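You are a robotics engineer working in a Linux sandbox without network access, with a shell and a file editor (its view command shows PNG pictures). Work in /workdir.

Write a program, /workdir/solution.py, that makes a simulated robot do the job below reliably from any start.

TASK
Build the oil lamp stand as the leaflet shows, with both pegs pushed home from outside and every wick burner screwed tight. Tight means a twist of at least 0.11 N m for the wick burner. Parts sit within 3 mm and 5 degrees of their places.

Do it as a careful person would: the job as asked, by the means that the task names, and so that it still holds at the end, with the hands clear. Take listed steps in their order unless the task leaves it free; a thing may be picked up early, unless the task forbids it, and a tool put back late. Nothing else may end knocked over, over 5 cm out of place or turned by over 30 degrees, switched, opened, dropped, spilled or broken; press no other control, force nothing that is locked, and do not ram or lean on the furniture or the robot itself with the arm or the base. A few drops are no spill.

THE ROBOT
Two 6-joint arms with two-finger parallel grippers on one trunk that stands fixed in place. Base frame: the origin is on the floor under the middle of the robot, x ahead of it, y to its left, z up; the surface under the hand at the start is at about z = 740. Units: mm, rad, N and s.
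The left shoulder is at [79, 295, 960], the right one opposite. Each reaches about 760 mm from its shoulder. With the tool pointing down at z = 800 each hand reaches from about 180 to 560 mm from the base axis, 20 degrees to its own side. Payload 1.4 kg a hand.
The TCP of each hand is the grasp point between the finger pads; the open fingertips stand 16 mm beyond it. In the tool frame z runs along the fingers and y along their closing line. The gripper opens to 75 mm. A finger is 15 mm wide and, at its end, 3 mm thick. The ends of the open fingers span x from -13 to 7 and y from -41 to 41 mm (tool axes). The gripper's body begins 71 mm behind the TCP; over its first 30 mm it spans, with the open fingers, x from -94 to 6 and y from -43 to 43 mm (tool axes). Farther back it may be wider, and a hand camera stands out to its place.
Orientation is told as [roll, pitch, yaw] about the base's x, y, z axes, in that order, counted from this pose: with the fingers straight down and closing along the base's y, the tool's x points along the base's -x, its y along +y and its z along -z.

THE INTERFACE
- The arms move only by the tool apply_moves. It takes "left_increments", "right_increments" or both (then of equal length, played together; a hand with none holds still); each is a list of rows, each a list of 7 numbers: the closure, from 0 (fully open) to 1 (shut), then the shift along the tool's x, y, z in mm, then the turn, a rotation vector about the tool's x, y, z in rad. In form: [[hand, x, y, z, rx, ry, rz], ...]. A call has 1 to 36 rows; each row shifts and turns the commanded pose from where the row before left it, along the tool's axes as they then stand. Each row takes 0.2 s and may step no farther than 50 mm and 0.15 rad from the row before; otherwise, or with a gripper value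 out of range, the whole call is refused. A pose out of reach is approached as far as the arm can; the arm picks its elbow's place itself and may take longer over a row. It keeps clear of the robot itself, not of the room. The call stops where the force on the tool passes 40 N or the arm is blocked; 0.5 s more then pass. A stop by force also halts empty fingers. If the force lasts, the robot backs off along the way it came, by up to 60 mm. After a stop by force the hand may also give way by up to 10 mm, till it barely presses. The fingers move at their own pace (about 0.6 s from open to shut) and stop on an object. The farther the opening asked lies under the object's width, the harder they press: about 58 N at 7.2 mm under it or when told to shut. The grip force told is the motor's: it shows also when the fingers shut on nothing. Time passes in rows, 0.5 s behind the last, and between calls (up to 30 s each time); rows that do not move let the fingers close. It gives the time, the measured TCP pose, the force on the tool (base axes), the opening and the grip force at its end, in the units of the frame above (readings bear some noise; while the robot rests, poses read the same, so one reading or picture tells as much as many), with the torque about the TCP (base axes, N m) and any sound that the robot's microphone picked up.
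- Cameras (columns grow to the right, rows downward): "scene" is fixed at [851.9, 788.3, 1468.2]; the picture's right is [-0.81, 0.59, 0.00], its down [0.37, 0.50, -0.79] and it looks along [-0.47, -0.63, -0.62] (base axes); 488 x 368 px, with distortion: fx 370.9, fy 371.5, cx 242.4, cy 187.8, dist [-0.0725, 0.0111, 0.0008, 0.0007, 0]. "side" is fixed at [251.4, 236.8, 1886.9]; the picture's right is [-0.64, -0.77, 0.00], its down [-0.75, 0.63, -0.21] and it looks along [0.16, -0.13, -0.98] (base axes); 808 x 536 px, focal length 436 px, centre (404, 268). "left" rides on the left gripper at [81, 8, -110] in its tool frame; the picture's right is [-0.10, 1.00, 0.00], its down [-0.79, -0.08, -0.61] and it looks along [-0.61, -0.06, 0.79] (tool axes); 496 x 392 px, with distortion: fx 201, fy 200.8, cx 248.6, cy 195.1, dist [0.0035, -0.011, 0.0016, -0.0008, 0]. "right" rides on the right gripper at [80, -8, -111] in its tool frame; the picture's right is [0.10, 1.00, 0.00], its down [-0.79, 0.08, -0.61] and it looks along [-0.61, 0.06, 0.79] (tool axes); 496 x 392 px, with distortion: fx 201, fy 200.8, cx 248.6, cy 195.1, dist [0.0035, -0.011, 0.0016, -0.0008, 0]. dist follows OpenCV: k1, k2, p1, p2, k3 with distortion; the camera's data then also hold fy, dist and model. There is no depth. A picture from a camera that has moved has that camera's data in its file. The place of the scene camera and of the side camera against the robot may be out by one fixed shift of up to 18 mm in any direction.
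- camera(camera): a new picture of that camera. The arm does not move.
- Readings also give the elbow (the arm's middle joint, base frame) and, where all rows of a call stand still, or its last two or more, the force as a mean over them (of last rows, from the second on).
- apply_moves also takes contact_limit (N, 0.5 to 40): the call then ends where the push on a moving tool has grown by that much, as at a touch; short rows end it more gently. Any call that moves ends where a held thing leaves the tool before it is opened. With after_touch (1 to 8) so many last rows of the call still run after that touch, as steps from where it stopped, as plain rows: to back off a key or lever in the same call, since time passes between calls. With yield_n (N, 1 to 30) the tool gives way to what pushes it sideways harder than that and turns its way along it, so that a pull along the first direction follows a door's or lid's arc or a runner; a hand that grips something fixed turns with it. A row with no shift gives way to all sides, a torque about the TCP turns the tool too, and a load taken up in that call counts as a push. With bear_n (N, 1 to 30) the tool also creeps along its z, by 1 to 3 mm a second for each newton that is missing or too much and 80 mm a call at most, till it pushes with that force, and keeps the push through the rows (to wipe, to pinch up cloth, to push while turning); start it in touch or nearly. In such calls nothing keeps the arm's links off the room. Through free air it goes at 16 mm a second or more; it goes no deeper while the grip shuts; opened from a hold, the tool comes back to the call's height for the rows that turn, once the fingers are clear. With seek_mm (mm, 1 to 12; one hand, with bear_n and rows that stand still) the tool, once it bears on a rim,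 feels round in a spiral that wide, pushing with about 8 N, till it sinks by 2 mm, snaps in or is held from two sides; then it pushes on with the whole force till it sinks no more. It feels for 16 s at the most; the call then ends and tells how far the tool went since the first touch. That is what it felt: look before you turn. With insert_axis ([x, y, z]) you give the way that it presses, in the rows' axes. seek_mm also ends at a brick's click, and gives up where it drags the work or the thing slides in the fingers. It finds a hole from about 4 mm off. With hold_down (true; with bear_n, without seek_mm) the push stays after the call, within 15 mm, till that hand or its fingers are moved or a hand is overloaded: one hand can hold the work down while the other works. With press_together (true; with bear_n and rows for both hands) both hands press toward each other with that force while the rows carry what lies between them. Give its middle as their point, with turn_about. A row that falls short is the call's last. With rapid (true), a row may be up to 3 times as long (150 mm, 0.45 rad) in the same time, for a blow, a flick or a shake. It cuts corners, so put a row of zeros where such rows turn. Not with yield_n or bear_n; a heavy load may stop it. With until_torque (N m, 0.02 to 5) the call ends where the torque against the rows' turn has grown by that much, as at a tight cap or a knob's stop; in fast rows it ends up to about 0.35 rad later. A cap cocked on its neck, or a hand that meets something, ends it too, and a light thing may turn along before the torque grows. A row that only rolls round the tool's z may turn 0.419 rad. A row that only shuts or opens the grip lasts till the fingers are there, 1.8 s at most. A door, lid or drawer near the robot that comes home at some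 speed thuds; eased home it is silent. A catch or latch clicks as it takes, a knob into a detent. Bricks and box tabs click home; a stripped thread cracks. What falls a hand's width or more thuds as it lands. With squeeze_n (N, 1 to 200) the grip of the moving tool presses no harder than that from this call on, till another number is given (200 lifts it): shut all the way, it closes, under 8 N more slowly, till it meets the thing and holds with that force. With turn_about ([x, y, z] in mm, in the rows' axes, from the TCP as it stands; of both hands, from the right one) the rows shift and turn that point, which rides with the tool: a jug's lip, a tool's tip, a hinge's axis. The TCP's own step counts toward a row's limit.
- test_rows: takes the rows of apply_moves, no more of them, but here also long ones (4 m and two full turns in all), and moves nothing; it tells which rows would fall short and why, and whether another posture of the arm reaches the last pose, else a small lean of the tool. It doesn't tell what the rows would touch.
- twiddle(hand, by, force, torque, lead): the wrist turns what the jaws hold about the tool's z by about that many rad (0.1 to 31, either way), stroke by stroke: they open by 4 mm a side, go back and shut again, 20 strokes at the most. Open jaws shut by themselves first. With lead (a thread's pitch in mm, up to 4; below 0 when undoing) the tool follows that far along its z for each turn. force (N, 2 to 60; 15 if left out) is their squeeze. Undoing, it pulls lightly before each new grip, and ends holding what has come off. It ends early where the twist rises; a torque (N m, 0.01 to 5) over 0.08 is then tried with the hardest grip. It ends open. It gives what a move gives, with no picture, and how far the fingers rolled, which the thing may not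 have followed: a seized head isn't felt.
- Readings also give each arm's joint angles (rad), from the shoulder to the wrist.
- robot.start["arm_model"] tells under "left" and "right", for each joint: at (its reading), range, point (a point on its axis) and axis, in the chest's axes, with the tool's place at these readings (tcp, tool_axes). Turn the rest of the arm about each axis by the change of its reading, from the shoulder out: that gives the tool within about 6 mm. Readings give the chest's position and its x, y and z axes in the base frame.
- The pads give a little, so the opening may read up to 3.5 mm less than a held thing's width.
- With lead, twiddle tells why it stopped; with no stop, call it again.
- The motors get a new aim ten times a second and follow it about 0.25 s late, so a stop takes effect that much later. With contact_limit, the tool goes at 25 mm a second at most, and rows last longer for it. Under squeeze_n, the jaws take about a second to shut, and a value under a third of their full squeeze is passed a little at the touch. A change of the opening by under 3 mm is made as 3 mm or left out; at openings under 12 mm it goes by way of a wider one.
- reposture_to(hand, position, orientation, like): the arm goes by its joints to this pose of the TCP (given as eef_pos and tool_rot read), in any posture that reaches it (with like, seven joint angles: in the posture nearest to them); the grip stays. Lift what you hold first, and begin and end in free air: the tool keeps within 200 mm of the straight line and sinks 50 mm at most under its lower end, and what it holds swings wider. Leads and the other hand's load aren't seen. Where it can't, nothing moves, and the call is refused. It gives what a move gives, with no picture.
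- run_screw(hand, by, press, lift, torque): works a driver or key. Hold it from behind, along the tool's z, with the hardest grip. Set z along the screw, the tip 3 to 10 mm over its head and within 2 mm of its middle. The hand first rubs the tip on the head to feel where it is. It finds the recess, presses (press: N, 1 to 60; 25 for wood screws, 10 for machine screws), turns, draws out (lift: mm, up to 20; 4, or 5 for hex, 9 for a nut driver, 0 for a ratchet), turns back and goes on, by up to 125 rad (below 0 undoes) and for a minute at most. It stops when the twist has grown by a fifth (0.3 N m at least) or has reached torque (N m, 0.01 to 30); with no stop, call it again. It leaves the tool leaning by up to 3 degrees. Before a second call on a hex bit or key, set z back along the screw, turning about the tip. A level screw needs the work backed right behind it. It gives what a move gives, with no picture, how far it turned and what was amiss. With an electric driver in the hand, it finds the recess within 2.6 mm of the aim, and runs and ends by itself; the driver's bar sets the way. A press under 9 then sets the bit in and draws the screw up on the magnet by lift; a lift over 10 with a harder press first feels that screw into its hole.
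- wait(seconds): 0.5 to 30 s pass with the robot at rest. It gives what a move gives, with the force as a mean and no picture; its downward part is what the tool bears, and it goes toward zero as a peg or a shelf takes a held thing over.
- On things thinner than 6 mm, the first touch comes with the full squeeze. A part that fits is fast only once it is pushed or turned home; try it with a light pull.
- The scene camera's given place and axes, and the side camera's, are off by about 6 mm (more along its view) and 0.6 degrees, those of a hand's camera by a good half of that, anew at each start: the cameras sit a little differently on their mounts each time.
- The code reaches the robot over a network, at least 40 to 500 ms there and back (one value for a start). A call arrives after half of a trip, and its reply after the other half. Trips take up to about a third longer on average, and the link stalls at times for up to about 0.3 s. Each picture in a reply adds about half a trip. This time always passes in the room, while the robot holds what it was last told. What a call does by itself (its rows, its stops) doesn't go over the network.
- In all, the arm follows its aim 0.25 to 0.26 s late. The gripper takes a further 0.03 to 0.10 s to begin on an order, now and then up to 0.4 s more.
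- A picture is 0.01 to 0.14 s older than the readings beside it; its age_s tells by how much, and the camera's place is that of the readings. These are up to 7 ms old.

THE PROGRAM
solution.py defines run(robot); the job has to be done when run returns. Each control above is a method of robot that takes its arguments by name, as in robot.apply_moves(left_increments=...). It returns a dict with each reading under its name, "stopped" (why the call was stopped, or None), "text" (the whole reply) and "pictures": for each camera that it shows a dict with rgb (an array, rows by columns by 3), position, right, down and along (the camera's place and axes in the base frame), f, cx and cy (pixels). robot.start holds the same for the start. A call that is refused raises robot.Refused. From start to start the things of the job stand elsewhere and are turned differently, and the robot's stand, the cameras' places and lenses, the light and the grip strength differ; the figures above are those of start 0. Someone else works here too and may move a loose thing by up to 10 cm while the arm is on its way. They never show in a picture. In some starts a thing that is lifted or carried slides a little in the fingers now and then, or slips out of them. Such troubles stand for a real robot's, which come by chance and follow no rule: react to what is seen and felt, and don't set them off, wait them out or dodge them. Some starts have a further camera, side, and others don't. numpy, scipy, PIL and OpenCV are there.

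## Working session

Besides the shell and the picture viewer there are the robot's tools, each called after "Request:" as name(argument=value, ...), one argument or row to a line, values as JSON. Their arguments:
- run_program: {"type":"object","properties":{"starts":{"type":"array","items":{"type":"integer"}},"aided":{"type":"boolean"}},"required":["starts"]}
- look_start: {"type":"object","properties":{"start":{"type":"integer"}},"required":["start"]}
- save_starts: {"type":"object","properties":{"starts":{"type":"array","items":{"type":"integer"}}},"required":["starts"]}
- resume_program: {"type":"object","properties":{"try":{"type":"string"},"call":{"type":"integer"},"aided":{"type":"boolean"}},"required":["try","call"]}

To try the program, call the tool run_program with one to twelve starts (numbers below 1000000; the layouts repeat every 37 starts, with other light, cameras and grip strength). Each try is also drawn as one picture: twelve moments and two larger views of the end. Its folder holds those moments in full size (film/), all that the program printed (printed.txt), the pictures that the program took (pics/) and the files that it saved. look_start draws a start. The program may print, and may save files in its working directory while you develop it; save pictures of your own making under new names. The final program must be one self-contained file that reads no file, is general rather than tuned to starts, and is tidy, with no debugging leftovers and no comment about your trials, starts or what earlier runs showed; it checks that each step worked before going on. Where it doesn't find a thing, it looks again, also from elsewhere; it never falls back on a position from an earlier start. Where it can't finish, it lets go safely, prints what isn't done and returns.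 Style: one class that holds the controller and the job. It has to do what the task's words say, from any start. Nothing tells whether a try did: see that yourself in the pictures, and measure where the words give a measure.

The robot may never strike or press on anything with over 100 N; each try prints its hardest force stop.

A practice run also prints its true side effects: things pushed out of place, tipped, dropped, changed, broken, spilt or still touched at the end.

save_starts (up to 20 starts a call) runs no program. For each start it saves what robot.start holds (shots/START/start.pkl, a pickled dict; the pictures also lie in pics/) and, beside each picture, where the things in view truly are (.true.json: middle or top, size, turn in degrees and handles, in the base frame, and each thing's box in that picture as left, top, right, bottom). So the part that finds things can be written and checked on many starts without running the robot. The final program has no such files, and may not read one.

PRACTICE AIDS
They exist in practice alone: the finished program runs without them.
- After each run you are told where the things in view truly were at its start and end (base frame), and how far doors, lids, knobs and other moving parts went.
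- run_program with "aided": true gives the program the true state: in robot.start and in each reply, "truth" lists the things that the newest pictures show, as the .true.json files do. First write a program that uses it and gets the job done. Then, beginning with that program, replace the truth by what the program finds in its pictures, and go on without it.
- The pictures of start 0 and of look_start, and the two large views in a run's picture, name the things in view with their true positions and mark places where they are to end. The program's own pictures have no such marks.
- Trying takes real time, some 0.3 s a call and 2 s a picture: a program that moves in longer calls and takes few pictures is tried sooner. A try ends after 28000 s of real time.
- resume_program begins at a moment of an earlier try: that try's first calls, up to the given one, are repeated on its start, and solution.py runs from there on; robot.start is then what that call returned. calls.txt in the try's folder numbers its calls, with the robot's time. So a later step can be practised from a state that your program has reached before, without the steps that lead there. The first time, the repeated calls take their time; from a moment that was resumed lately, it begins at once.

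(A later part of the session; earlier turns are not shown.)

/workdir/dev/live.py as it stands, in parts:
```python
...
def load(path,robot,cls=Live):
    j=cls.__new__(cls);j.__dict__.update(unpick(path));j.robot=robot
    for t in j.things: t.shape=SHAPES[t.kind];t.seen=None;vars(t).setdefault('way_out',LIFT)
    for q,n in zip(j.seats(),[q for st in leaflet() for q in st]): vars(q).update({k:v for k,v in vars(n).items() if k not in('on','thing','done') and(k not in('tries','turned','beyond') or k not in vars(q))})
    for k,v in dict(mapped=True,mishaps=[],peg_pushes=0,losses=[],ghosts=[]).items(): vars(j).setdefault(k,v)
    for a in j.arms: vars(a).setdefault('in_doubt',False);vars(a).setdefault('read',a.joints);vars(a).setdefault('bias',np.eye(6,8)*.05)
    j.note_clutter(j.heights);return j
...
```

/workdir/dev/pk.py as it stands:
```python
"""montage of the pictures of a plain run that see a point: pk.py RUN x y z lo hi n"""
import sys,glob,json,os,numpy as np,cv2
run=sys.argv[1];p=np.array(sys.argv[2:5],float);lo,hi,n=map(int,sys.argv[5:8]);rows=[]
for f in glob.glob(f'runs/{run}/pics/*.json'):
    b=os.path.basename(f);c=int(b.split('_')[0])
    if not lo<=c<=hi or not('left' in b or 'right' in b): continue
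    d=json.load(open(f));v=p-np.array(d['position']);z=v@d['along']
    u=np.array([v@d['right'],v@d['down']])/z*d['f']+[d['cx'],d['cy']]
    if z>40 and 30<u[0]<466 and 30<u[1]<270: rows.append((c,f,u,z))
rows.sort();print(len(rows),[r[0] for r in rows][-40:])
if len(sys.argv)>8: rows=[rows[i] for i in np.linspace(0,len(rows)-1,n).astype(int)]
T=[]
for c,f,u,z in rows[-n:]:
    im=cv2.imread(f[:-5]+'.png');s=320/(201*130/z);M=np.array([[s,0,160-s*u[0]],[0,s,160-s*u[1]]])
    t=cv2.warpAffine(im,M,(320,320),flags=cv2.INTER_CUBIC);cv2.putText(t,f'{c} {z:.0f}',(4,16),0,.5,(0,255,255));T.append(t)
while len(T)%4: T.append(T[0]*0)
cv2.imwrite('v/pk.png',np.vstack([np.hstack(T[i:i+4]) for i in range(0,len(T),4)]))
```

Request:
run_program(
  starts=[500011,510034,520020,530024,540022,550001,560033,570034,580028,590029,600023,610029],
)

```text
start 500011: the program ran to its end; ended at 2504 s after 1110 calls; force stops 0; side effects: none; picture: runs/046_start500011/film.png
truly, at the start (base frame, mm): lamp stand base middle [447.0, 84.0, 755.0], turned -90.0 degrees; lamp rail middle [336.0, 25.0, 749.0], turned -91.0 degrees; stand post middle [535.0, 296.0, 796.0], turned 17.0 degrees; locking peg middle [231.0, 83.0, 748.0], turned -69.0 degrees; stand post middle [574.0, -99.0, 796.0], turned -8.0 degrees; locking peg middle [275.0, -63.0, 748.0], turned -83.0 degrees; green oil lamp middle [243.0, 202.0, 766.0], turned -79.0 degrees; glass chimney middle [545.0, 7.0, 771.0], turned -138.0 degrees; yellow oil lamp middle [431.0, 484.0, 766.0], turned 159.0 degrees; glass chimney middle [529.0, 374.0, 771.0], turned 68.0 degrees; yellow oil lamp middle [651.0, -439.0, 766.0], turned -167.0 degrees; glass chimney middle [492.0, -205.0, 771.0], turned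 167.0 degrees; green oil lamp middle [377.0, -404.0, 766.0], turned -117.0 degrees; glass chimney middle [274.0, -388.0, 771.0], turned -74.0 degrees; crescent finial middle [596.0, -178.0, 828.0], turned -11.0 degrees; wick burner middle [345.0, 294.0, 757.0], turned 169.0 degrees
truly, at the end (base frame, mm): lamp stand base middle [447.0, 85.0, 755.0], turned -90.0 degrees; lamp rail middle [447.0, 86.0, 827.0], turned -90.0 degrees; stand post middle [447.0, 263.0, 804.0], turned 90.0 degrees; locking peg middle [448.0, 269.0, 844.0], turned 90.0 degrees; stand post middle [447.0, -93.0, 804.0], turned 90.0 degrees; locking peg middle [446.0, -100.0, 844.0], turned 90.0 degrees; green oil lamp middle [447.0, 211.0, 850.0], turned -59.0 degrees; glass chimney middle [448.0, 133.0, 897.0], turned -125.0 degrees; yellow oil lamp middle [447.0, 134.0, 850.0], turned 96.0 degrees; glass chimney middle [448.0, 212.0, 897.0], turned 40.0 degrees; yellow oil lamp middle [447.0, 39.0, 850.0], turned -104.0 degrees; glass chimney middle [448.0, 39.0, 897.0], turned -160.0 degrees; green oil lamp middle [448.0, -40.0, 850.0], turned -112.0 degrees; glass chimney middle [448.0, -39.0, 897.0], turned 23.0 degrees; crescent finial middle [448.0, 86.0, 912.0], turned -91.0 degrees; wick burner middle [447.0, 211.0, 884.0], turned 81.0 degrees
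The lamp stand is built.

start 510034: the program ran to its end; ended at 3114 s after 1322 calls; force stops 0; side effects: none; picture: runs/046_start510034/film.png
truly, at the start (base frame, mm): lamp stand base middle [566.0, 5.0, 755.0], turned -83.0 degrees; lamp rail middle [443.0, 77.0, 749.0], turned -90.0 degrees; stand post middle [715.0, 395.0, 796.0], turned -103.0 degrees; locking peg middle [345.0, 190.0, 748.0], turned -119.0 degrees; stand post middle [707.0, -99.0, 796.0], turned 146.0 degrees; locking peg middle [336.0, -82.0, 748.0], turned -63.0 degrees; green oil lamp middle [700.0, 250.0, 766.0], turned 97.0 degrees; glass chimney middle [523.0, 384.0, 771.0], turned 145.0 degrees; yellow oil lamp middle [497.0, 519.0, 766.0], turned -168.0 degrees; glass chimney middle [377.0, 341.0, 771.0], turned 164.0 degrees; yellow oil lamp middle [711.0, -33.0, 766.0], turned 177.0 degrees; glass chimney middle [402.0, -199.0, 771.0], turned 36.0 degrees; green oil lamp middle [414.0, -372.0, 766.0], turned -15.0 degrees; glass chimney middle [450.0, -263.0, 771.0], turned 90.0 degrees; crescent finial middle [679.0, -212.0, 828.0], turned -163.0 degrees; wick burner middle [344.0, 58.0, 757.0], turned 109.0 degrees
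truly, at the end (base frame, mm): lamp stand base middle [566.0, 5.0, 755.0], turned -83.0 degrees; lamp rail middle [566.0, 5.0, 827.0], turned -83.0 degrees; stand post middle [545.0, 182.0, 804.0], turned -83.0 degrees; locking peg middle [545.0, 188.0, 844.0], turned 96.0 degrees; stand post middle [586.0, -172.0, 804.0], turned 96.0 degrees; locking peg middle [587.0, -178.0, 844.0], turned 3.0 degrees; green oil lamp middle [552.0, 130.0, 850.0], turned 39.0 degrees; glass chimney middle [561.0, 52.0, 897.0], turned 121.0 degrees; yellow oil lamp middle [561.0, 53.0, 850.0], turned -106.0 degrees; glass chimney middle [553.0, 129.0, 897.0], turned 129.0 degrees; yellow oil lamp middle [573.0, -42.0, 850.0], turned 62.0 degrees; glass chimney middle [582.0, -120.0, 897.0], turned 35.0 degrees; green oil lamp middle [581.0, -120.0, 850.0], turned 62.0 degrees; glass chimney middle [574.0, -41.0, 897.0], turned 111.0 degrees; crescent finial middle [567.0, 5.0, 912.0], turned -81.0 degrees; wick burner middle [561.0, 53.0, 884.0], turned -63.0 degrees
Setback: stopped in row 17 (left hand): the held thing left the tool; the commanded pose is now the measured one
Setback: the finial does not sit right
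The lamp stand is built.

start 520020: the program ran to its end; ended at 2641 s after 1148 calls; force stops 0; side effects: none; picture: runs/046_start520020/film.png
truly, at the start (base frame, mm): lamp stand base middle [406.0, 20.0, 755.0], turned -90.0 degrees; lamp rail middle [300.0, 56.0, 749.0], turned -88.0 degrees; stand post middle [550.0, 106.0, 796.0], turned 137.0 degrees; locking peg middle [231.0, 68.0, 748.0], turned -103.0 degrees; stand post middle [511.0, 32.0, 796.0], turned 111.0 degrees; locking peg middle [189.0, -66.0, 748.0], turned -95.0 degrees; green oil lamp middle [300.0, 316.0, 766.0], turned 107.0 degrees; glass chimney middle [213.0, 469.0, 771.0], turned 88.0 degrees; yellow oil lamp middle [541.0, 292.0, 766.0], turned -98.0 degrees; glass chimney middle [529.0, 185.0, 771.0], turned 38.0 degrees; yellow oil lamp middle [538.0, -115.0, 766.0], turned 101.0 degrees; glass chimney middle [501.0, -238.0, 771.0], turned -4.0 degrees; green oil lamp middle [662.0, -251.0, 766.0], turned -34.0 degrees; glass chimney middle [333.0, -256.0, 771.0], turned 171.0 degrees; crescent finial middle [217.0, -459.0, 747.0], turned -6.0 degrees; wick burner middle [320.0, 505.0, 757.0], turned -64.0 degrees
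truly, at the end (base frame, mm): lamp stand base middle [406.0, 20.0, 755.0], turned -90.0 degrees; lamp rail middle [406.0, 21.0, 827.0], turned -90.0 degrees; stand post middle [406.0, 198.0, 804.0], turned 90.0 degrees; locking peg middle [407.0, 205.0, 844.0], turned 90.0 degrees; stand post middle [406.0, -158.0, 804.0], turned 90.0 degrees; locking peg middle [406.0, -164.0, 844.0], turned 90.0 degrees; green oil lamp middle [407.0, 145.0, 850.0], turned 54.0 degrees; glass chimney middle [407.0, 144.0, 897.0], turned -31.0 degrees; yellow oil lamp middle [407.0, 69.0, 850.0], turned -3.0 degrees; glass chimney middle [407.0, 68.0, 897.0], turned 60.0 degrees; yellow oil lamp middle [406.0, -28.0, 850.0], turned -159.0 degrees; glass chimney middle [407.0, -28.0, 897.0], turned 27.0 degrees; green oil lamp middle [405.0, -105.0, 850.0], turned -12.0 degrees; glass chimney middle [405.0, -105.0, 897.0], turned -160.0 degrees; crescent finial middle [406.0, 21.0, 912.0], turned 91.0 degrees; wick burner middle [407.0, 69.0, 884.0], turned -25.0 degrees
Setback: the finial does not sit right
The lamp stand is built.

start 530024: the program ran to its end; ended at 2600 s after 1195 calls; force stops 0; side effects: none; picture: runs/046_start530024/film.png
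truly, at the start (base frame, mm): lamp stand base middle [544.0, -66.0, 755.0], turned -91.0 degrees; lamp rail middle [446.0, -24.0, 749.0], turned -90.0 degrees; stand post middle [668.0, 136.0, 796.0], turned 108.0 degrees; locking peg middle [390.0, 113.0, 748.0], turned -101.0 degrees; stand post middle [408.0, -338.0, 796.0], turned 132.0 degrees; locking peg middle [360.0, -206.0, 748.0], turned -84.0 degrees; green oil lamp middle [670.0, -66.0, 766.0], turned 175.0 degrees; glass chimney middle [487.0, 355.0, 771.0], turned 67.0 degrees; yellow oil lamp middle [405.0, 349.0, 766.0], turned -128.0 degrees; glass chimney middle [445.0, 264.0, 771.0], turned -14.0 degrees; yellow oil lamp middle [765.0, -354.0, 766.0], turned 94.0 degrees; glass chimney middle [660.0, -264.0, 771.0], turned -130.0 degrees; green oil lamp middle [626.0, -344.0, 766.0], turned 178.0 degrees; glass chimney middle [559.0, -379.0, 771.0], turned -56.0 degrees; crescent finial middle [399.0, -516.0, 828.0], turned -11.0 degrees; wick burner middle [380.0, -110.0, 757.0], turned -97.0 degrees
truly, at the end (base frame, mm): lamp stand base middle [544.0, -66.0, 755.0], turned -91.0 degrees; lamp rail middle [545.0, -66.0, 827.0], turned -91.0 degrees; stand post middle [546.0, 112.0, 804.0], turned 89.0 degrees; locking peg middle [546.0, 118.0, 844.0], turned 89.0 degrees; stand post middle [542.0, -244.0, 804.0], turned 89.0 degrees; locking peg middle [543.0, -251.0, 844.0], turned 90.0 degrees; green oil lamp middle [547.0, 59.0, 850.0], turned -14.0 degrees; glass chimney middle [546.0, -17.0, 897.0], turned 54.0 degrees; yellow oil lamp middle [545.0, -17.0, 850.0], turned -126.0 degrees; glass chimney middle [547.0, 60.0, 897.0], turned -42.0 degrees; yellow oil lamp middle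 [545.0, -113.0, 850.0], turned -107.0 degrees; glass chimney middle [545.0, -112.0, 897.0], turned -145.0 degrees; green oil lamp middle [544.0, -190.0, 850.0], turned 88.0 degrees; glass chimney middle [544.0, -189.0, 897.0], turned -25.0 degrees; crescent finial middle [545.0, -66.0, 912.0], turned 91.0 degrees; wick burner middle [544.0, -190.0, 884.0], turned 111.0 degrees
Setback: the post is not where it was
The lamp stand is built.

start 540022: the program ran to its end; ended at 2462 s after 1241 calls; force stops 0; side effects: none; picture: runs/046_start540022/film.png
truly, at the start (base frame, mm): lamp stand base middle [494.0, 32.0, 755.0], turned -88.0 degrees; lamp rail middle [371.0, 116.0, 749.0], turned -92.0 degrees; stand post middle [635.0, 134.0, 796.0], turned 94.0 degrees; locking peg middle [302.0, 111.0, 748.0], turned -86.0 degrees; stand post middle [600.0, 61.0, 796.0], turned 8.0 degrees; locking peg middle [284.0, -49.0, 748.0], turned -87.0 degrees; green oil lamp middle [568.0, 569.0, 766.0], turned 128.0 degrees; glass chimney middle [476.0, 289.0, 771.0], turned 53.0 degrees; yellow oil lamp middle [619.0, 311.0, 766.0], turned 115.0 degrees; glass chimney middle [653.0, 412.0, 771.0], turned -69.0 degrees; yellow oil lamp middle [663.0, 18.0, 766.0], turned 85.0 degrees; glass chimney middle [674.0, -70.0, 771.0], turned -179.0 degrees; green oil lamp middle [478.0, -368.0, 766.0], turned 88.0 degrees; glass chimney middle [287.0, -165.0, 771.0], turned 104.0 degrees; crescent finial middle [348.0, -303.0, 828.0], turned 78.0 degrees; wick burner middle [541.0, 358.0, 757.0], turned -90.0 degrees
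truly, at the end (base frame, mm): lamp stand base middle [494.0, 32.0, 755.0], turned -88.0 degrees; lamp rail middle [495.0, 32.0, 827.0], turned -88.0 degrees; stand post middle [487.0, 210.0, 804.0], turned 92.0 degrees; locking peg middle [487.0, 216.0, 844.0], turned 92.0 degrees; stand post middle [502.0, -146.0, 804.0], turned -88.0 degrees; locking peg middle [502.0, -154.0, 844.0], turned 93.0 degrees; green oil lamp middle [490.0, 157.0, 850.0], turned 141.0 degrees; glass chimney middle [489.0, 158.0, 897.0], turned -19.0 degrees; yellow oil lamp middle [494.0, 80.0, 850.0], turned 70.0 degrees; glass chimney middle [499.0, -16.0, 897.0], turned -105.0 degrees; yellow oil lamp middle [498.0, -15.0, 850.0], turned 15.0 degrees; glass chimney middle [502.0, -93.0, 897.0], turned 147.0 degrees; green oil lamp middle [501.0, -93.0, 850.0], turned 5.0 degrees; glass chimney middle [495.0, 79.0, 897.0], turned 144.0 degrees; crescent finial middle [495.0, 31.0, 912.0], turned 93.0 degrees; wick burner middle [494.0, 80.0, 884.0], turned -162.0 degrees
Setback: the peg does not sit right
Setback: a peg is not home yet
Setback: the burner is not where it was
Setback: the hand does not get to the finial
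The lamp stand is built.

start 550001: the program ran to its end; ended at 2552 s after 1180 calls; force stops 0; side effects: none; picture: runs/046_start550001/film.png
truly, at the start (base frame, mm): lamp stand base middle [515.0, 12.0, 755.0], turned -91.0 degrees; lamp rail middle [380.0, -60.0, 749.0], turned -87.0 degrees; stand post middle [654.0, 247.0, 796.0], turned 19.0 degrees; locking peg middle [300.0, 127.0, 748.0], turned -66.0 degrees; stand post middle [358.0, -402.0, 796.0], turned 142.0 degrees; locking peg middle [284.0, -5.0, 748.0], turned -73.0 degrees; green oil lamp middle [649.0, 314.0, 766.0], turned 7.0 degrees; glass chimney middle [635.0, 153.0, 771.0], turned -57.0 degrees; yellow oil lamp middle [308.0, 441.0, 766.0], turned 113.0 degrees; glass chimney middle [376.0, 353.0, 771.0], turned -21.0 degrees; yellow oil lamp middle [462.0, -431.0, 766.0], turned -2.0 degrees; glass chimney middle [358.0, -314.0, 771.0], turned -33.0 degrees; green oil lamp middle [292.0, -170.0, 766.0], turned 137.0 degrees; glass chimney middle [471.0, -320.0, 771.0], turned -30.0 degrees; crescent finial middle [665.0, 11.0, 828.0], turned 62.0 degrees; wick burner middle [352.0, 278.0, 757.0], turned 90.0 degrees
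truly, at the end (base frame, mm): lamp stand base middle [516.0, 12.0, 755.0], turned -91.0 degrees; lamp rail middle [516.0, 11.0, 827.0], turned -91.0 degrees; stand post middle [520.0, 190.0, 804.0], turned -91.0 degrees; stand post middle [512.0, -166.0, 804.0], turned 89.0 degrees; locking peg middle [512.0, -173.0, 844.0], turned 89.0 degrees; green oil lamp middle [519.0, 136.0, 850.0], turned 167.0 degrees; glass chimney middle [518.0, 59.0, 897.0], turned -22.0 degrees; yellow oil lamp middle [517.0, 59.0, 850.0], turned 177.0 degrees; glass chimney middle [518.0, 136.0, 897.0], turned -50.0 degrees; yellow oil lamp middle [516.0, -36.0, 850.0], turned 61.0 degrees; glass chimney middle [517.0, -35.0, 897.0], turned -2.0 degrees; green oil lamp middle [513.0, -114.0, 850.0], turned 18.0 degrees; glass chimney middle [512.0, -113.0, 897.0], turned -14.0 degrees; crescent finial middle [517.0, 11.0, 912.0], turned 88.0 degrees; wick burner middle [517.0, 59.0, 884.0], turned 112.0 degrees; wick burner middle [516.0, -36.0, 884.0], turned -64.0 degrees
The lamp stand is built.

start 560033: the program ran to its end; ended at 2533 s after 1217 calls; force stops 0; side effects: none; picture: runs/046_start560033/film.png
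truly, at the start (base frame, mm): lamp stand base middle [402.0, 47.0, 755.0], turned -91.0 degrees; lamp rail middle [301.0, 81.0, 749.0], turned -91.0 degrees; stand post middle [530.0, 377.0, 796.0], turned -95.0 degrees; locking peg middle [178.0, 159.0, 748.0], turned -90.0 degrees; stand post middle [507.0, -19.0, 796.0], turned -48.0 degrees; locking peg middle [221.0, -138.0, 748.0], turned -88.0 degrees; green oil lamp middle [306.0, 364.0, 766.0], turned -100.0 degrees; glass chimney middle [220.0, 336.0, 771.0], turned -129.0 degrees; yellow oil lamp middle [536.0, 93.0, 766.0], turned 92.0 degrees; glass chimney middle [196.0, 408.0, 771.0], turned -116.0 degrees; yellow oil lamp middle [272.0, -271.0, 766.0], turned 60.0 degrees; glass chimney middle [208.0, 0.0, 771.0], turned 132.0 degrees; green oil lamp middle [498.0, -204.0, 766.0], turned 96.0 degrees; glass chimney middle [370.0, -316.0, 771.0], turned 46.0 degrees; crescent finial middle [269.0, -188.0, 828.0], turned 116.0 degrees; wick burner middle [543.0, 229.0, 757.0], turned -23.0 degrees
truly, at the end (base frame, mm): lamp stand base middle [402.0, 47.0, 755.0], turned -91.0 degrees; lamp rail middle [403.0, 48.0, 827.0], turned -91.0 degrees; stand post middle [406.0, 225.0, 804.0], turned -91.0 degrees; locking peg middle [406.0, 232.0, 844.0], turned 89.0 degrees; stand post middle [399.0, -131.0, 804.0], turned -91.0 degrees; locking peg middle [399.0, -137.0, 844.0], turned 89.0 degrees; green oil lamp middle [405.0, 173.0, 850.0], turned 162.0 degrees; glass chimney middle [403.0, 95.0, 897.0], turned -124.0 degrees; yellow oil lamp middle [402.0, 95.0, 850.0], turned 30.0 degrees; glass chimney middle [405.0, 173.0, 897.0], turned -92.0 degrees; yellow oil lamp middle [401.0, 0.0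, 850.0], turned -73.0 degrees; glass chimney middle [398.0, -76.0, 897.0], turned 120.0 degrees; green oil lamp middle [399.0, -77.0, 850.0], turned -170.0 degrees; glass chimney middle [400.0, 0.0, 897.0], turned 88.0 degrees; crescent finial middle [403.0, 48.0, 912.0], turned -92.0 degrees; wick burner middle [402.0, 95.0, 884.0], turned -141.0 degrees
Setback: the peg does not sit right
The lamp stand is built.

start 570034: the program ran to its end; ended at 1175 s after 610 calls; force stops 0; side effects: none; picture: runs/046_start570034/film.png
truly, at the start (base frame, mm): lamp stand base middle [419.0, 59.0, 755.0], turned -89.0 degrees; lamp rail middle [298.0, 131.0, 749.0], turned -85.0 degrees; stand post middle [315.0, 389.0, 796.0], turned -90.0 degrees; locking peg middle [185.0, 73.0, 748.0], turned -106.0 degrees; stand post middle [574.0, 105.0, 796.0], turned -34.0 degrees; locking peg middle [209.0, -47.0, 748.0], turned -106.0 degrees; green oil lamp middle [513.0, 279.0, 766.0], turned -3.0 degrees; glass chimney middle [383.0, 460.0, 771.0], turned 85.0 degrees; yellow oil lamp middle [237.0, 450.0, 766.0], turned -63.0 degrees; glass chimney middle [482.0, 488.0, 771.0], turned -136.0 degrees; yellow oil lamp middle [311.0, -213.0, 766.0], turned -148.0 degrees; glass chimney middle [470.0, -197.0, 771.0], turned 152.0 degrees; green oil lamp middle [262.0, -136.0, 766.0], turned -121.0 degrees; glass chimney middle [220.0, -242.0, 771.0], turned 106.0 degrees; crescent finial middle [538.0, -119.0, 828.0], turned -107.0 degrees; wick burner middle [203.0, 261.0, 757.0], turned 13.0 degrees
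truly, at the end (base frame, mm): lamp stand base middle [419.0, 59.0, 755.0], turned -89.0 degrees; lamp rail middle [419.0, 59.0, 827.0], turned -89.0 degrees; stand post middle [416.0, 237.0, 804.0], turned -89.0 degrees; locking peg middle [415.0, 243.0, 844.0], turned 91.0 degrees; stand post middle [423.0, -119.0, 804.0], turned -89.0 degrees; locking peg middle [422.0, -125.0, 844.0], turned 91.0 degrees; green oil lamp middle [623.0, 231.0, 762.0], turned -86.0 degrees; glass chimney middle [383.0, 460.0, 771.0], turned 85.0 degrees; yellow oil lamp middle [418.0, 107.0, 850.0], turned -158.0 degrees; glass chimney middle [482.0, 488.0, 771.0], turned -136.0 degrees; yellow oil lamp middle [419.0, 12.0, 850.0], turned -127.0 degrees; glass chimney middle [470.0, -197.0, 771.0], turned 152.0 degrees; green oil lamp middle [416.0, 185.0, 850.0], turned -81.0 degrees; glass chimney middle [220.0, -242.0, 771.0], turned 106.0 degrees; crescent finial middle [538.0, -119.0, 828.0], turned -107.0 degrees; wick burner middle [203.0, 261.0, 757.0], turned 13.0 degrees
Setback: stopped in row 8 (left hand): the held thing left the tool; the commanded pose is now the measured one
Setback: no grip reaches the green
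Setback: no grip reaches the green
Setback: no grip reaches the green
Setback: the green is not found
Setback: no grip reaches the green
Setback: no grip reaches the green
Setback: no grip reaches the green
Setback: no grip reaches the green
Setback: no grip reaches the green
Setback: no grip reaches the green
Setback: no grip reaches the green
Not done: green, burner, burner, burner, burner, chimney, chimney, chimney, chimney, finial

start 580028: the program ran to its end; ended at 2717 s after 1157 calls; force stops 0; side effects: none; picture: runs/046_start580028/film.png
truly, at the start (base frame, mm): lamp stand base middle [397.0, 29.0, 755.0], turned -91.0 degrees; lamp rail middle [293.0, 59.0, 749.0], turned -89.0 degrees; stand post middle [204.0, 241.0, 796.0], turned 16.0 degrees; locking peg middle [209.0, 100.0, 748.0], turned -115.0 degrees; stand post middle [498.0, -207.0, 796.0], turned 71.0 degrees; locking peg middle [204.0, 23.0, 748.0], turned -83.0 degrees; green oil lamp middle [237.0, 347.0, 766.0], turned -55.0 degrees; glass chimney middle [361.0, 537.0, 771.0], turned -65.0 degrees; yellow oil lamp middle [492.0, 318.0, 766.0], turned -88.0 degrees; glass chimney middle [495.0, 238.0, 771.0], turned 117.0 degrees; yellow oil lamp middle [334.0, -244.0, 766.0], turned -113.0 degrees; glass chimney middle [341.0, -315.0, 771.0], turned 64.0 degrees; green oil lamp middle [563.0, -324.0, 766.0], turned -1.0 degrees; glass chimney middle [249.0, -213.0, 771.0], turned -100.0 degrees; crescent finial middle [414.0, -284.0, 828.0], turned 54.0 degrees; wick burner middle [379.0, 417.0, 757.0], turned -148.0 degrees
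truly, at the end (base frame, mm): lamp stand base middle [397.0, 29.0, 755.0], turned -91.0 degrees; lamp rail middle [397.0, 30.0, 827.0], turned -91.0 degrees; stand post middle [400.0, 208.0, 804.0], turned -91.0 degrees; locking peg middle [400.0, 214.0, 844.0], turned 89.0 degrees; stand post middle [395.0, -148.0, 804.0], turned 89.0 degrees; locking peg middle [395.0, -154.0, 844.0], turned 89.0 degrees; green oil lamp middle [399.0, 155.0, 850.0], turned -174.0 degrees; glass chimney middle [398.0, 79.0, 897.0], turned -134.0 degrees; yellow oil lamp middle [398.0, 79.0, 850.0], turned -153.0 degrees; glass chimney middle [398.0, 156.0, 897.0], turned 125.0 degrees; yellow oil lamp middle [397.0, -17.0, 850.0], turned -156.0 degrees; glass chimney middle [396.0, -95.0, 897.0], turned 82.0 degrees; green oil lamp middle [395.0, -95.0, 850.0], turned 85.0 degrees; glass chimney middle [397.0, -18.0, 897.0], turned -68.0 degrees; crescent finial middle [398.0, 30.0, 912.0], turned 87.0 degrees; wick burner middle [399.0, 155.0, 884.0], turned 132.0 degrees
The lamp stand is built.

start 590029: the program ran to its end; ended at 2501 s after 1093 calls; force stops 0; side effects: none; picture: runs/046_start590029/film.png
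truly, at the start (base frame, mm): lamp stand base middle [401.0, -47.0, 755.0], turned -90.0 degrees; lamp rail middle [300.0, -20.0, 749.0], turned -92.0 degrees; stand post middle [316.0, 224.0, 796.0], turned -20.0 degrees; locking peg middle [212.0, -50.0, 748.0], turned -75.0 degrees; stand post middle [397.0, -314.0, 796.0], turned 55.0 degrees; locking peg middle [229.0, -229.0, 748.0], turned -103.0 degrees; green oil lamp middle [525.0, 415.0, 766.0], turned 46.0 degrees; glass chimney middle [283.0, 304.0, 771.0], turned -35.0 degrees; yellow oil lamp middle [458.0, 250.0, 766.0], turned 118.0 degrees; glass chimney middle [378.0, 328.0, 771.0], turned 41.0 degrees; yellow oil lamp middle [346.0, -500.0, 766.0], turned 47.0 degrees; glass chimney middle [622.0, -275.0, 771.0], turned 49.0 degrees; green oil lamp middle [332.0, -379.0, 766.0], turned 2.0 degrees; glass chimney middle [524.0, -120.0, 771.0], turned -1.0 degrees; crescent finial middle [288.0, -270.0, 828.0], turned -131.0 degrees; wick burner middle [404.0, 445.0, 757.0], turned -91.0 degrees
truly, at the end (base frame, mm): lamp stand base middle [401.0, -45.0, 755.0], turned -90.0 degrees; lamp rail middle [401.0, -44.0, 827.0], turned -90.0 degrees; stand post middle [401.0, 133.0, 804.0], turned -90.0 degrees; locking peg middle [401.0, 140.0, 844.0], turned 90.0 degrees; stand post middle [401.0, -223.0, 804.0], turned 90.0 degrees; locking peg middle [401.0, -229.0, 844.0], turned 90.0 degrees; green oil lamp middle [400.0, 81.0, 850.0], turned -42.0 degrees; glass chimney middle [401.0, 81.0, 897.0], turned -99.0 degrees; yellow oil lamp middle [401.0, 4.0, 850.0], turned -178.0 degrees; glass chimney middle [401.0, 3.0, 897.0], turned -9.0 degrees; yellow oil lamp middle [401.0, -93.0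, 850.0], turned -135.0 degrees; glass chimney middle [402.0, -92.0, 897.0], turned 73.0 degrees; green oil lamp middle [400.0, -169.0, 850.0], turned 160.0 degrees; glass chimney middle [400.0, -170.0, 897.0], turned -34.0 degrees; crescent finial middle [401.0, -44.0, 912.0], turned 89.0 degrees; wick burner middle [401.0, 4.0, 884.0], turned -45.0 degrees
Setback: a peg is not home yet
Setback: a peg is not home yet
Setback: the burner is not where it was
The lamp stand is built.

start 600023: the program ran to its end; ended at 2681 s after 1164 calls; force stops 0; side effects: none; picture: runs/046_start600023/film.png
truly, at the start (base frame, mm): lamp stand base middle [540.0, 67.0, 755.0], turned -90.0 degrees; lamp rail middle [382.0, 82.0, 749.0], turned -88.0 degrees; stand post middle [314.0, 295.0, 796.0], turned -165.0 degrees; locking peg middle [304.0, 183.0, 748.0], turned -106.0 degrees; stand post middle [673.0, -93.0, 796.0], turned -166.0 degrees; locking peg middle [296.0, -45.0, 748.0], turned -100.0 degrees; green oil lamp middle [450.0, 527.0, 766.0], turned 43.0 degrees; glass chimney middle [326.0, 445.0, 771.0], turned -73.0 degrees; yellow oil lamp middle [598.0, 448.0, 766.0], turned -93.0 degrees; glass chimney middle [667.0, 239.0, 771.0], turned 146.0 degrees; yellow oil lamp middle [495.0, -185.0, 766.0], turned 175.0 degrees; glass chimney middle [298.0, -125.0, 771.0], turned 39.0 degrees; green oil lamp middle [680.0, -204.0, 766.0], turned 48.0 degrees; glass chimney middle [484.0, -376.0, 771.0], turned -138.0 degrees; crescent finial middle [669.0, 51.0, 828.0], turned -37.0 degrees; wick burner middle [462.0, 398.0, 757.0], turned -117.0 degrees
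truly, at the end (base frame, mm): lamp stand base middle [540.0, 67.0, 755.0], turned -90.0 degrees; lamp rail middle [541.0, 66.0, 827.0], turned -90.0 degrees; stand post middle [539.0, 245.0, 804.0], turned -90.0 degrees; locking peg middle [540.0, 251.0, 844.0], turned 90.0 degrees; stand post middle [541.0, -111.0, 804.0], turned -90.0 degrees; locking peg middle [541.0, -118.0, 844.0], turned 91.0 degrees; green oil lamp middle [541.0, 191.0, 850.0], turned 107.0 degrees; glass chimney middle [542.0, 190.0, 897.0], turned -114.0 degrees; yellow oil lamp middle [541.0, 114.0, 850.0], turned -124.0 degrees; glass chimney middle [543.0, 17.0, 897.0], turned 155.0 degrees; yellow oil lamp middle [542.0, 18.0, 850.0], turned -47.0 degrees; glass chimney middle [542.0, 114.0, 897.0], turned 91.0 degrees; green oil lamp middle [541.0, -58.0, 850.0], turned -134.0 degrees; glass chimney middle [542.0, -57.0, 897.0], turned -99.0 degrees; crescent finial middle [540.0, 66.0, 912.0], turned -90.0 degrees; wick burner middle [541.0, 191.0, 884.0], turned -29.0 degrees
The lamp stand is built.

start 610029: the program ran to its end; ended at 2515 s after 1120 calls; force stops 0; side effects: none; picture: runs/046_start610029/film.png
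truly, at the start (base frame, mm): lamp stand base middle [436.0, 176.0, 755.0], turned -90.0 degrees; lamp rail middle [335.0, 128.0, 749.0], turned -90.0 degrees; stand post middle [300.0, 456.0, 796.0], turned -112.0 degrees; locking peg middle [247.0, 60.0, 748.0], turned -101.0 degrees; stand post middle [610.0, 76.0, 796.0], turned -160.0 degrees; locking peg middle [339.0, -128.0, 748.0], turned -65.0 degrees; green oil lamp middle [535.0, 477.0, 766.0], turned -87.0 degrees; glass chimney middle [419.0, 454.0, 771.0], turned 170.0 degrees; yellow oil lamp middle [261.0, 278.0, 766.0], turned 83.0 degrees; glass chimney middle [238.0, 517.0, 771.0], turned 32.0 degrees; yellow oil lamp middle [625.0, -139.0, 766.0], turned -139.0 degrees; glass chimney middle [370.0, -378.0, 771.0], turned 180.0 degrees; green oil lamp middle [276.0, -145.0, 766.0], turned -76.0 degrees; glass chimney middle [584.0, -55.0, 771.0], turned -90.0 degrees; crescent finial middle [435.0, -157.0, 828.0], turned 159.0 degrees; wick burner middle [543.0, 251.0, 757.0], turned 131.0 degrees
truly, at the end (base frame, mm): lamp stand base middle [436.0, 176.0, 755.0], turned -90.0 degrees; lamp rail middle [436.0, 177.0, 827.0], turned -90.0 degrees; stand post middle [436.0, 355.0, 804.0], turned -90.0 degrees; locking peg middle [436.0, 362.0, 844.0], turned 90.0 degrees; stand post middle [437.0, -1.0, 804.0], turned 90.0 degrees; locking peg middle [437.0, -7.0, 844.0], turned 90.0 degrees; green oil lamp middle [436.0, 302.0, 850.0], turned 69.0 degrees; glass chimney middle [434.0, 225.0, 897.0], turned 136.0 degrees; yellow oil lamp middle [435.0, 225.0, 850.0], turned 58.0 degrees; glass chimney middle [436.0, 302.0, 897.0], turned 10.0 degrees; yellow oil lamp middle [436.0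, 128.0, 850.0], turned -31.0 degrees; glass chimney middle [436.0, 53.0, 897.0], turned -118.0 degrees; green oil lamp middle [435.0, 53.0, 850.0], turned 172.0 degrees; glass chimney middle [437.0, 129.0, 897.0], turned -41.0 degrees; crescent finial middle [436.0, 178.0, 912.0], turned 91.0 degrees; wick burner middle [435.0, 225.0, 884.0], turned 139.0 degrees
The lamp stand is built.
```

```bash
cd /workdir; cmp solution.py dev/job_046.py && echo "solution = 046"; ./py dev/pk.py 046_start550001 520 203 846 300 2000 12 all; sed -n 440,474p dev/job.py
```

```text
solution = 046
106 [876, 881, 887, 894, 896, 900, 912, 920, 928, 939, 948, 959, 969, 980, 990, 1001, 1015, 1027, 1047, 1053, 1056, 1063, 1068, 1080, 1085, 1088, 1094, 1099, 1117, 1121, 1123, 1128, 1132, 1159, 1161, 1163, 1166, 1168, 1237, 1241]


GRIPS = {kind: grips(kind, *families) for kind, families in {
    "rail": [(heading * Z, 56, [-x, 0, 11], heading / 90 + (145 - x) / 50)
             for heading in (0, 180) for x in (145, 120, 95)],
    "post": [(0 * Z, 36, 48 * Z, 0), (90 * Z, 24, 48 * Z, 0),
             (0 * Z, 22, 88 * Z, 0.6), (90 * Z, 20, 88 * Z, 0.6)],
    "peg": [(0 * Z, 16, [x, 0, z], abs(x) / 5 + (z - 42) / 10) for x in (-3.5, -1.5, 1.5, 3.5) for z in (42, 47)]
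           + [(turn * X, 52, [0, 2.5, 26], 3) for turn in (90, -90)],
    "green": [(0 * Z, 44, 24 * Z, 0), (0 * Z, 44, 32 * Z, 0.4), (0 * Z, 44, 40 * Z, 1.5), (0 * Z, 18, 54.2 * Z, 4)],
    "burner": [(0 * Z, 30, 10 * Z, 0), (0 * Z, 30, 12.5 * Z, 0.5)],
    "chimney": [(0 * Z, 38, 34 * Z, 0), (0 * Z, 38, 48 * Z, 0.4), (0 * Z, 38, 57 * Z, 1.5)],
    "finial": [(heading * Z, 14, z * Z, abs(z - 90) / 60) for heading in range(0, 180, 15) for z in (65, 90, 112)],
}.items()}
GRIPS["yellow"], GRIPS["push"] = GRIPS["green"], pushes()
# Far from the robot, the rail is taken by the wood between two of its recesses.
GRIPS["rail"] += [Record(frame=aimed([-86.5, 0, 17], heading, np.radians(tilt)) @ shift(-PINCH), width=32, cost=4)
                  for heading in (-np.pi / 2, np.pi / 2) for tilt in (15, 25, 35)]
SYMMETRIES = {kind: turns(24 if kind in ROUND else 4 if kind in ("peg", "push") else 2)
              for kind in {*SHAPES, *GRIPS}}


def rests(kind):
    """The ways in which a part can stand or lie on a level top, about its middle."""
    lying = {"post": [(12, 0), (18, 90)], "peg": [(8, 0)], "green": [(22, 0)], "yellow": [(22, 0)],
             "burner": [(15, 0)], "chimney": [(19, 0)], "finial": [(7, 90)]}.get(kind, [])
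    middle = SHAPES[kind].skin[:, 2].max() / 2
    poses = [shift(52 * Z) @ spin(np.pi * X) if kind == "peg" else np.eye(4)]
    poses += [shift(height * Z) @ spin(np.pi / 2 * Y) @ spin(np.radians(roll) * Z) @ shift(-middle * Z)
              for height, roll in lying]
    upright = turns(24)[:1 if kind in ROUND else 24 // len(SYMMETRIES[kind])]
    return [upright @ poses[0]] + [turns(16) @ each for each in poses[1:]]


RESTS = {kind: rests(kind) for kind in SHAPES}
```

View /workdir/v/pk.png

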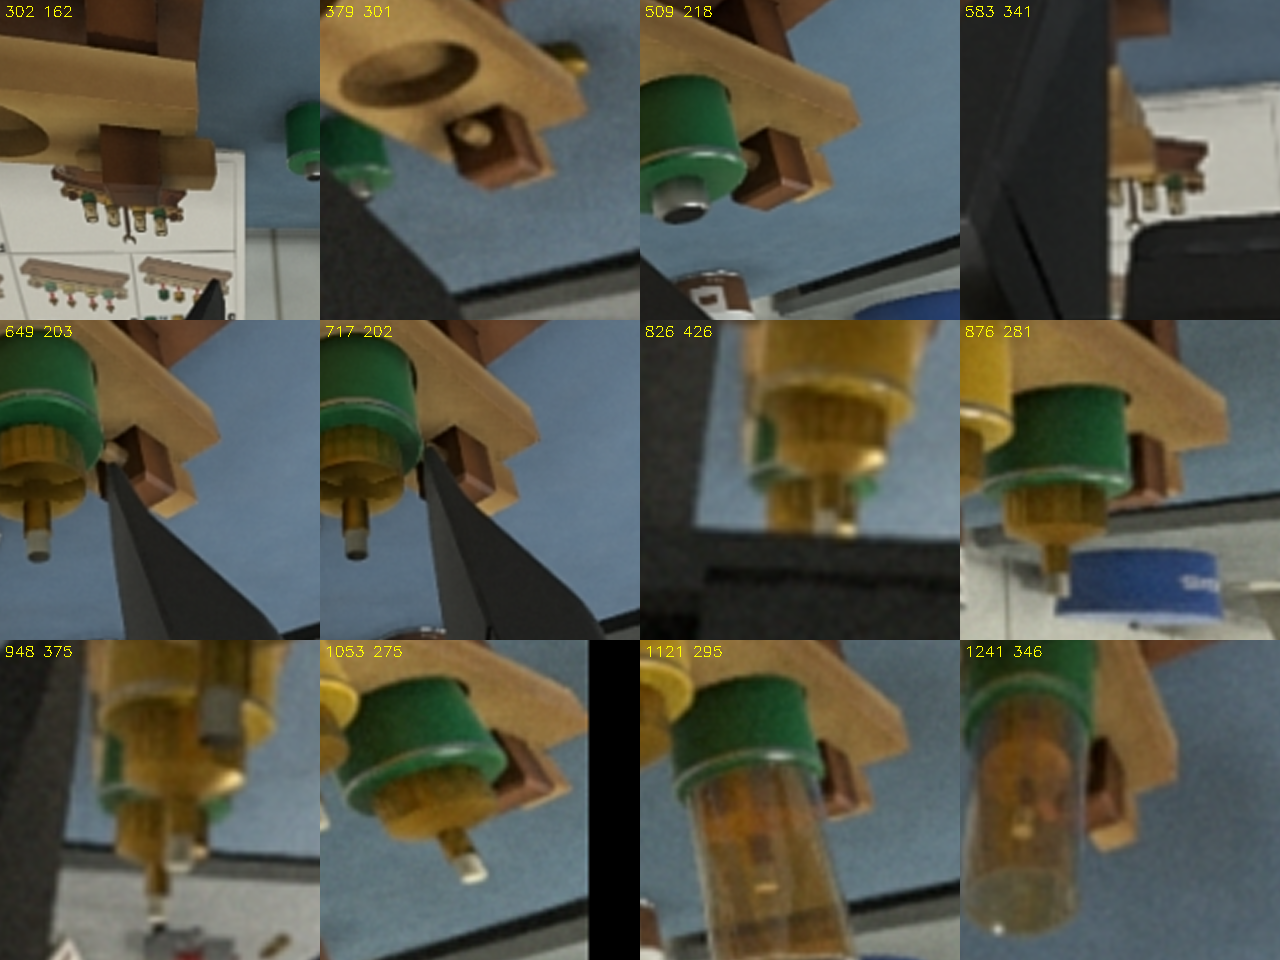

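View /workdir/runs/046_start570034/film.png

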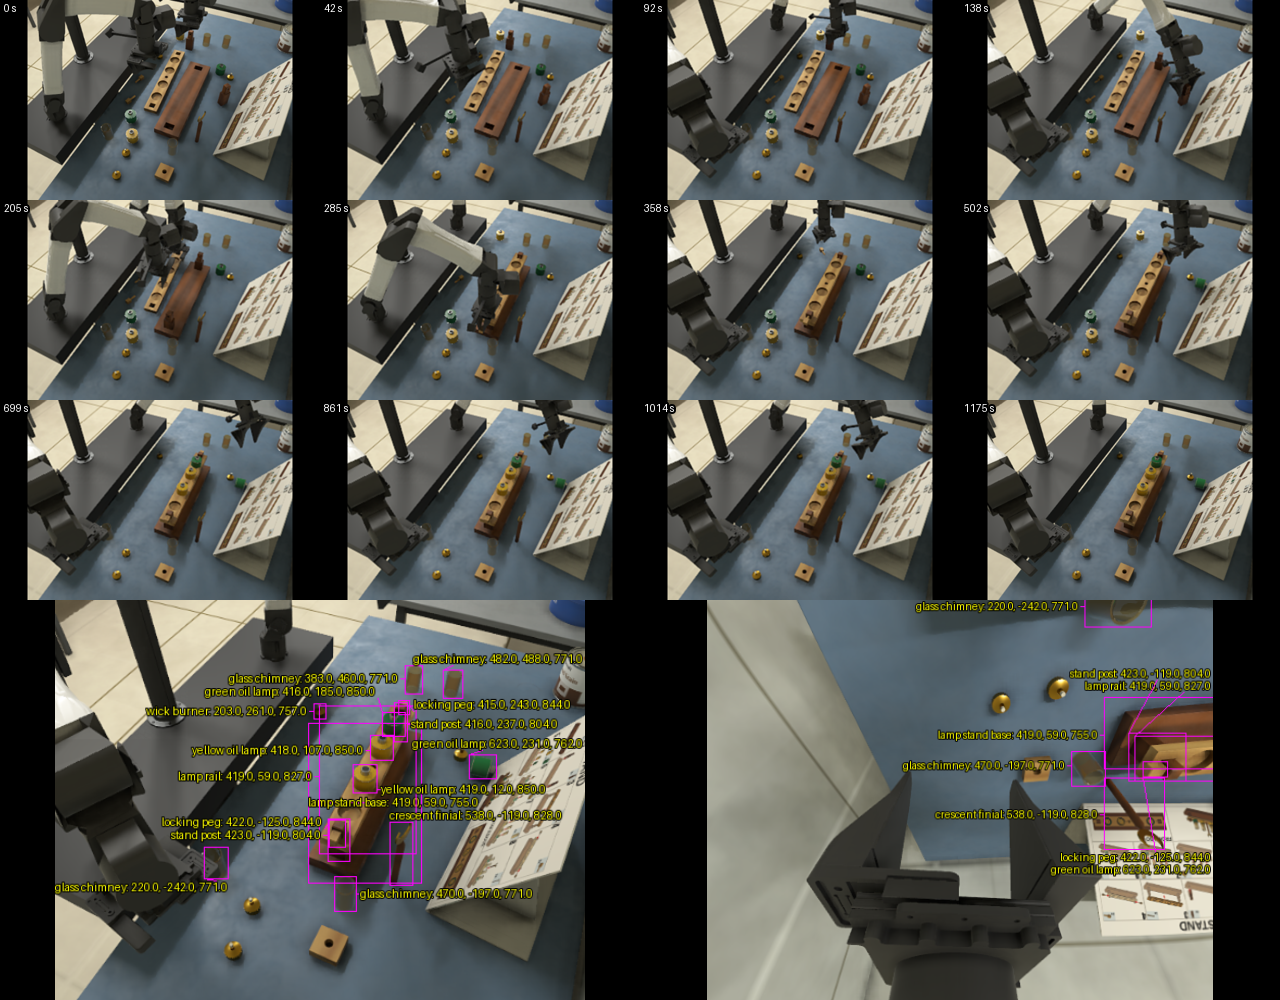

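```bash
cd /workdir && ./py dev/pk.py 046_start570034 623 231 762 330 2000 8 all | cut -c1-200; cp v/pk.png v/a.png; ./py - <<'E'
import glob,json,os,numpy as np,cv2
run='046_start550001';p=np.array([520,200,846.]);rows=[]
for f in glob.glob(f'runs/{run}/pics/*.json'):
    b=os.path.basename(f);c=int(b.split('_')[0])
    if not('left' in b or 'right' in b) or c<990: continue
    d=json.load(open(f));v=p-np.array(d['position']);z=v@d['along']
    u=np.array([v@d['right'],v@d['down']])/z*d['f']+[d['cx'],d['cy']]
    if 40<z<320 and 10<u[0]<486 and 5<u[1]<290: rows.append((abs(v[1])/np.linalg.norm(v),c,f,u,z))
rows.sort();T=[]
for _,c,f,u,z in rows[:4]:
    im=cv2.imread(f[:-5]+'.png');s=320/(201*90/z);M=np.array([[-s,0,160+s*u[0]],[0,-s,160+s*u[1]]])
    t=cv2.convertScaleAbs(cv2.warpAffine(im,M,(320,320),flags=cv2.INTER_CUBIC),alpha=1.4);cv2.putText(t,f'550001 {c} {z:.0f}',(4,16),0,.5,(0,255,255));T.append(t)
cv2.imwrite('v/pk.png',np.vstack([cv2.imread('v/a.png'),np.hstack(T)]))
E
sed -n 418,440p dev/job.py; grep -n "def note_clutter" -A16 dev/job.py; ls v/lay*.pkl | tr '\n' ' '
```

```text
98 [557, 559, 561, 564, 566, 568, 570, 572, 577, 579, 581, 585, 587, 590, 593, 596, 598, 600, 605, 607, 609, 614, 617, 619, 621, 625, 629, 631, 633, 639, 641, 643, 645, 647, 649, 651, 653, 655, 657, 6
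    result, part = [], solids_of([(SHAPES[kind], np.eye(4))])
    for (turn, width, place, cost), tilt in itertools.product(families, TILTS):
        frame = shift(place) @ spin(np.radians(turn)) @ aimed((0, 0, 0), 0, tilt) @ shift(-PINCH)
        shut, wide = hand_balls(width + 1.5), hand_balls(min(width + 10, OPENING))
        balls = np.concatenate([shut, *(wide + [0, 0, -back, 2] for back in (0, 10, 20, 30))])
        if (distance(apply(frame, balls[:, :3]), part) > balls[:, 3]).all():
            result.append(Record(frame=frame, width=width, cost=cost))
    return result


def pushes():
    """Tool poses in which the shut fingers touch the end of a peg, with their tips or with one's back."""
    result, peg, balls = [], solids_of([(SHAPES["peg"], np.eye(4))]), hand_balls(0)
    tips = [(aimed(52 * Z, 0, np.radians(tilt)) @ shift([-4 * np.sign(tilt), 0, -12]), abs(abs(tilt) - 60) / 30)
            for tilt in range(-90, 91, 15)]
    backs = [(shift(52 * Z) @ turn @ spin(side * np.radians(82) * X) @ DOWN @ shift([1.5, 0, -8]), 2.5)
             for side in (1, -1) for turn in turns(24)[:6]]
    for frame, cost in tips + backs:
        while (distance(apply(frame, balls[:, :3]), peg) < balls[:, 3]).any():
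            frame = shift(0.5 * Z) @ frame
        result.append(Record(frame=frame, width=0, cost=cost))
    return result

1249:    def note_clutter(self, heights):
1250-        """Keeps the distance of each cell from the unknown things, which stand this high."""
1251-        near = distance(CELLS[:, :, 1].reshape(-1, 3), solids_of(self.bodies())) < 10
1252-        self.heights = heights * ~near.reshape(heights.shape)
1253-        empty = CELLS[..., 2] >= TABLE + self.heights[..., None]
1254-        empty[-1, -1, 0] = False
1255-        self.clutter = np.float32(ndimage.distance_transform_edt(empty) * CELL - CELL)
1256-
1257-    # ------------------------------------------------------------ reach and clearance
1258-
1259-    def other(self, arm):
1260-        return self.arms[arm is self.arms[0]]
1261-
1262-    def reach(self, arm, tools, spare=0.03):
1263-        """The joint readings that truly put the tool at these poses; NaN where none do."""
1264-        foot = arm.foot.frame @ shift(-shoulder(arm.side))
1265-        true = backward(arm.side, inverse(foot) @ tools @ inverse(arm.tool.frame))
v/lay0.pkl v/lay1.pkl v/lay10.pkl v/lay11.pkl v/lay14.pkl v/lay15.pkl v/lay18.pkl v/lay2.pkl v/lay21.pkl v/lay22.pkl v/lay25.pkl v/lay26.pkl v/lay27.pkl v/lay28.pkl v/lay3.pkl v/lay31.pkl v/lay33.pkl v/lay36.pkl v/lay4.pkl v/lay5.pkl v/lay6.pkl v/lay7.pkl 
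```

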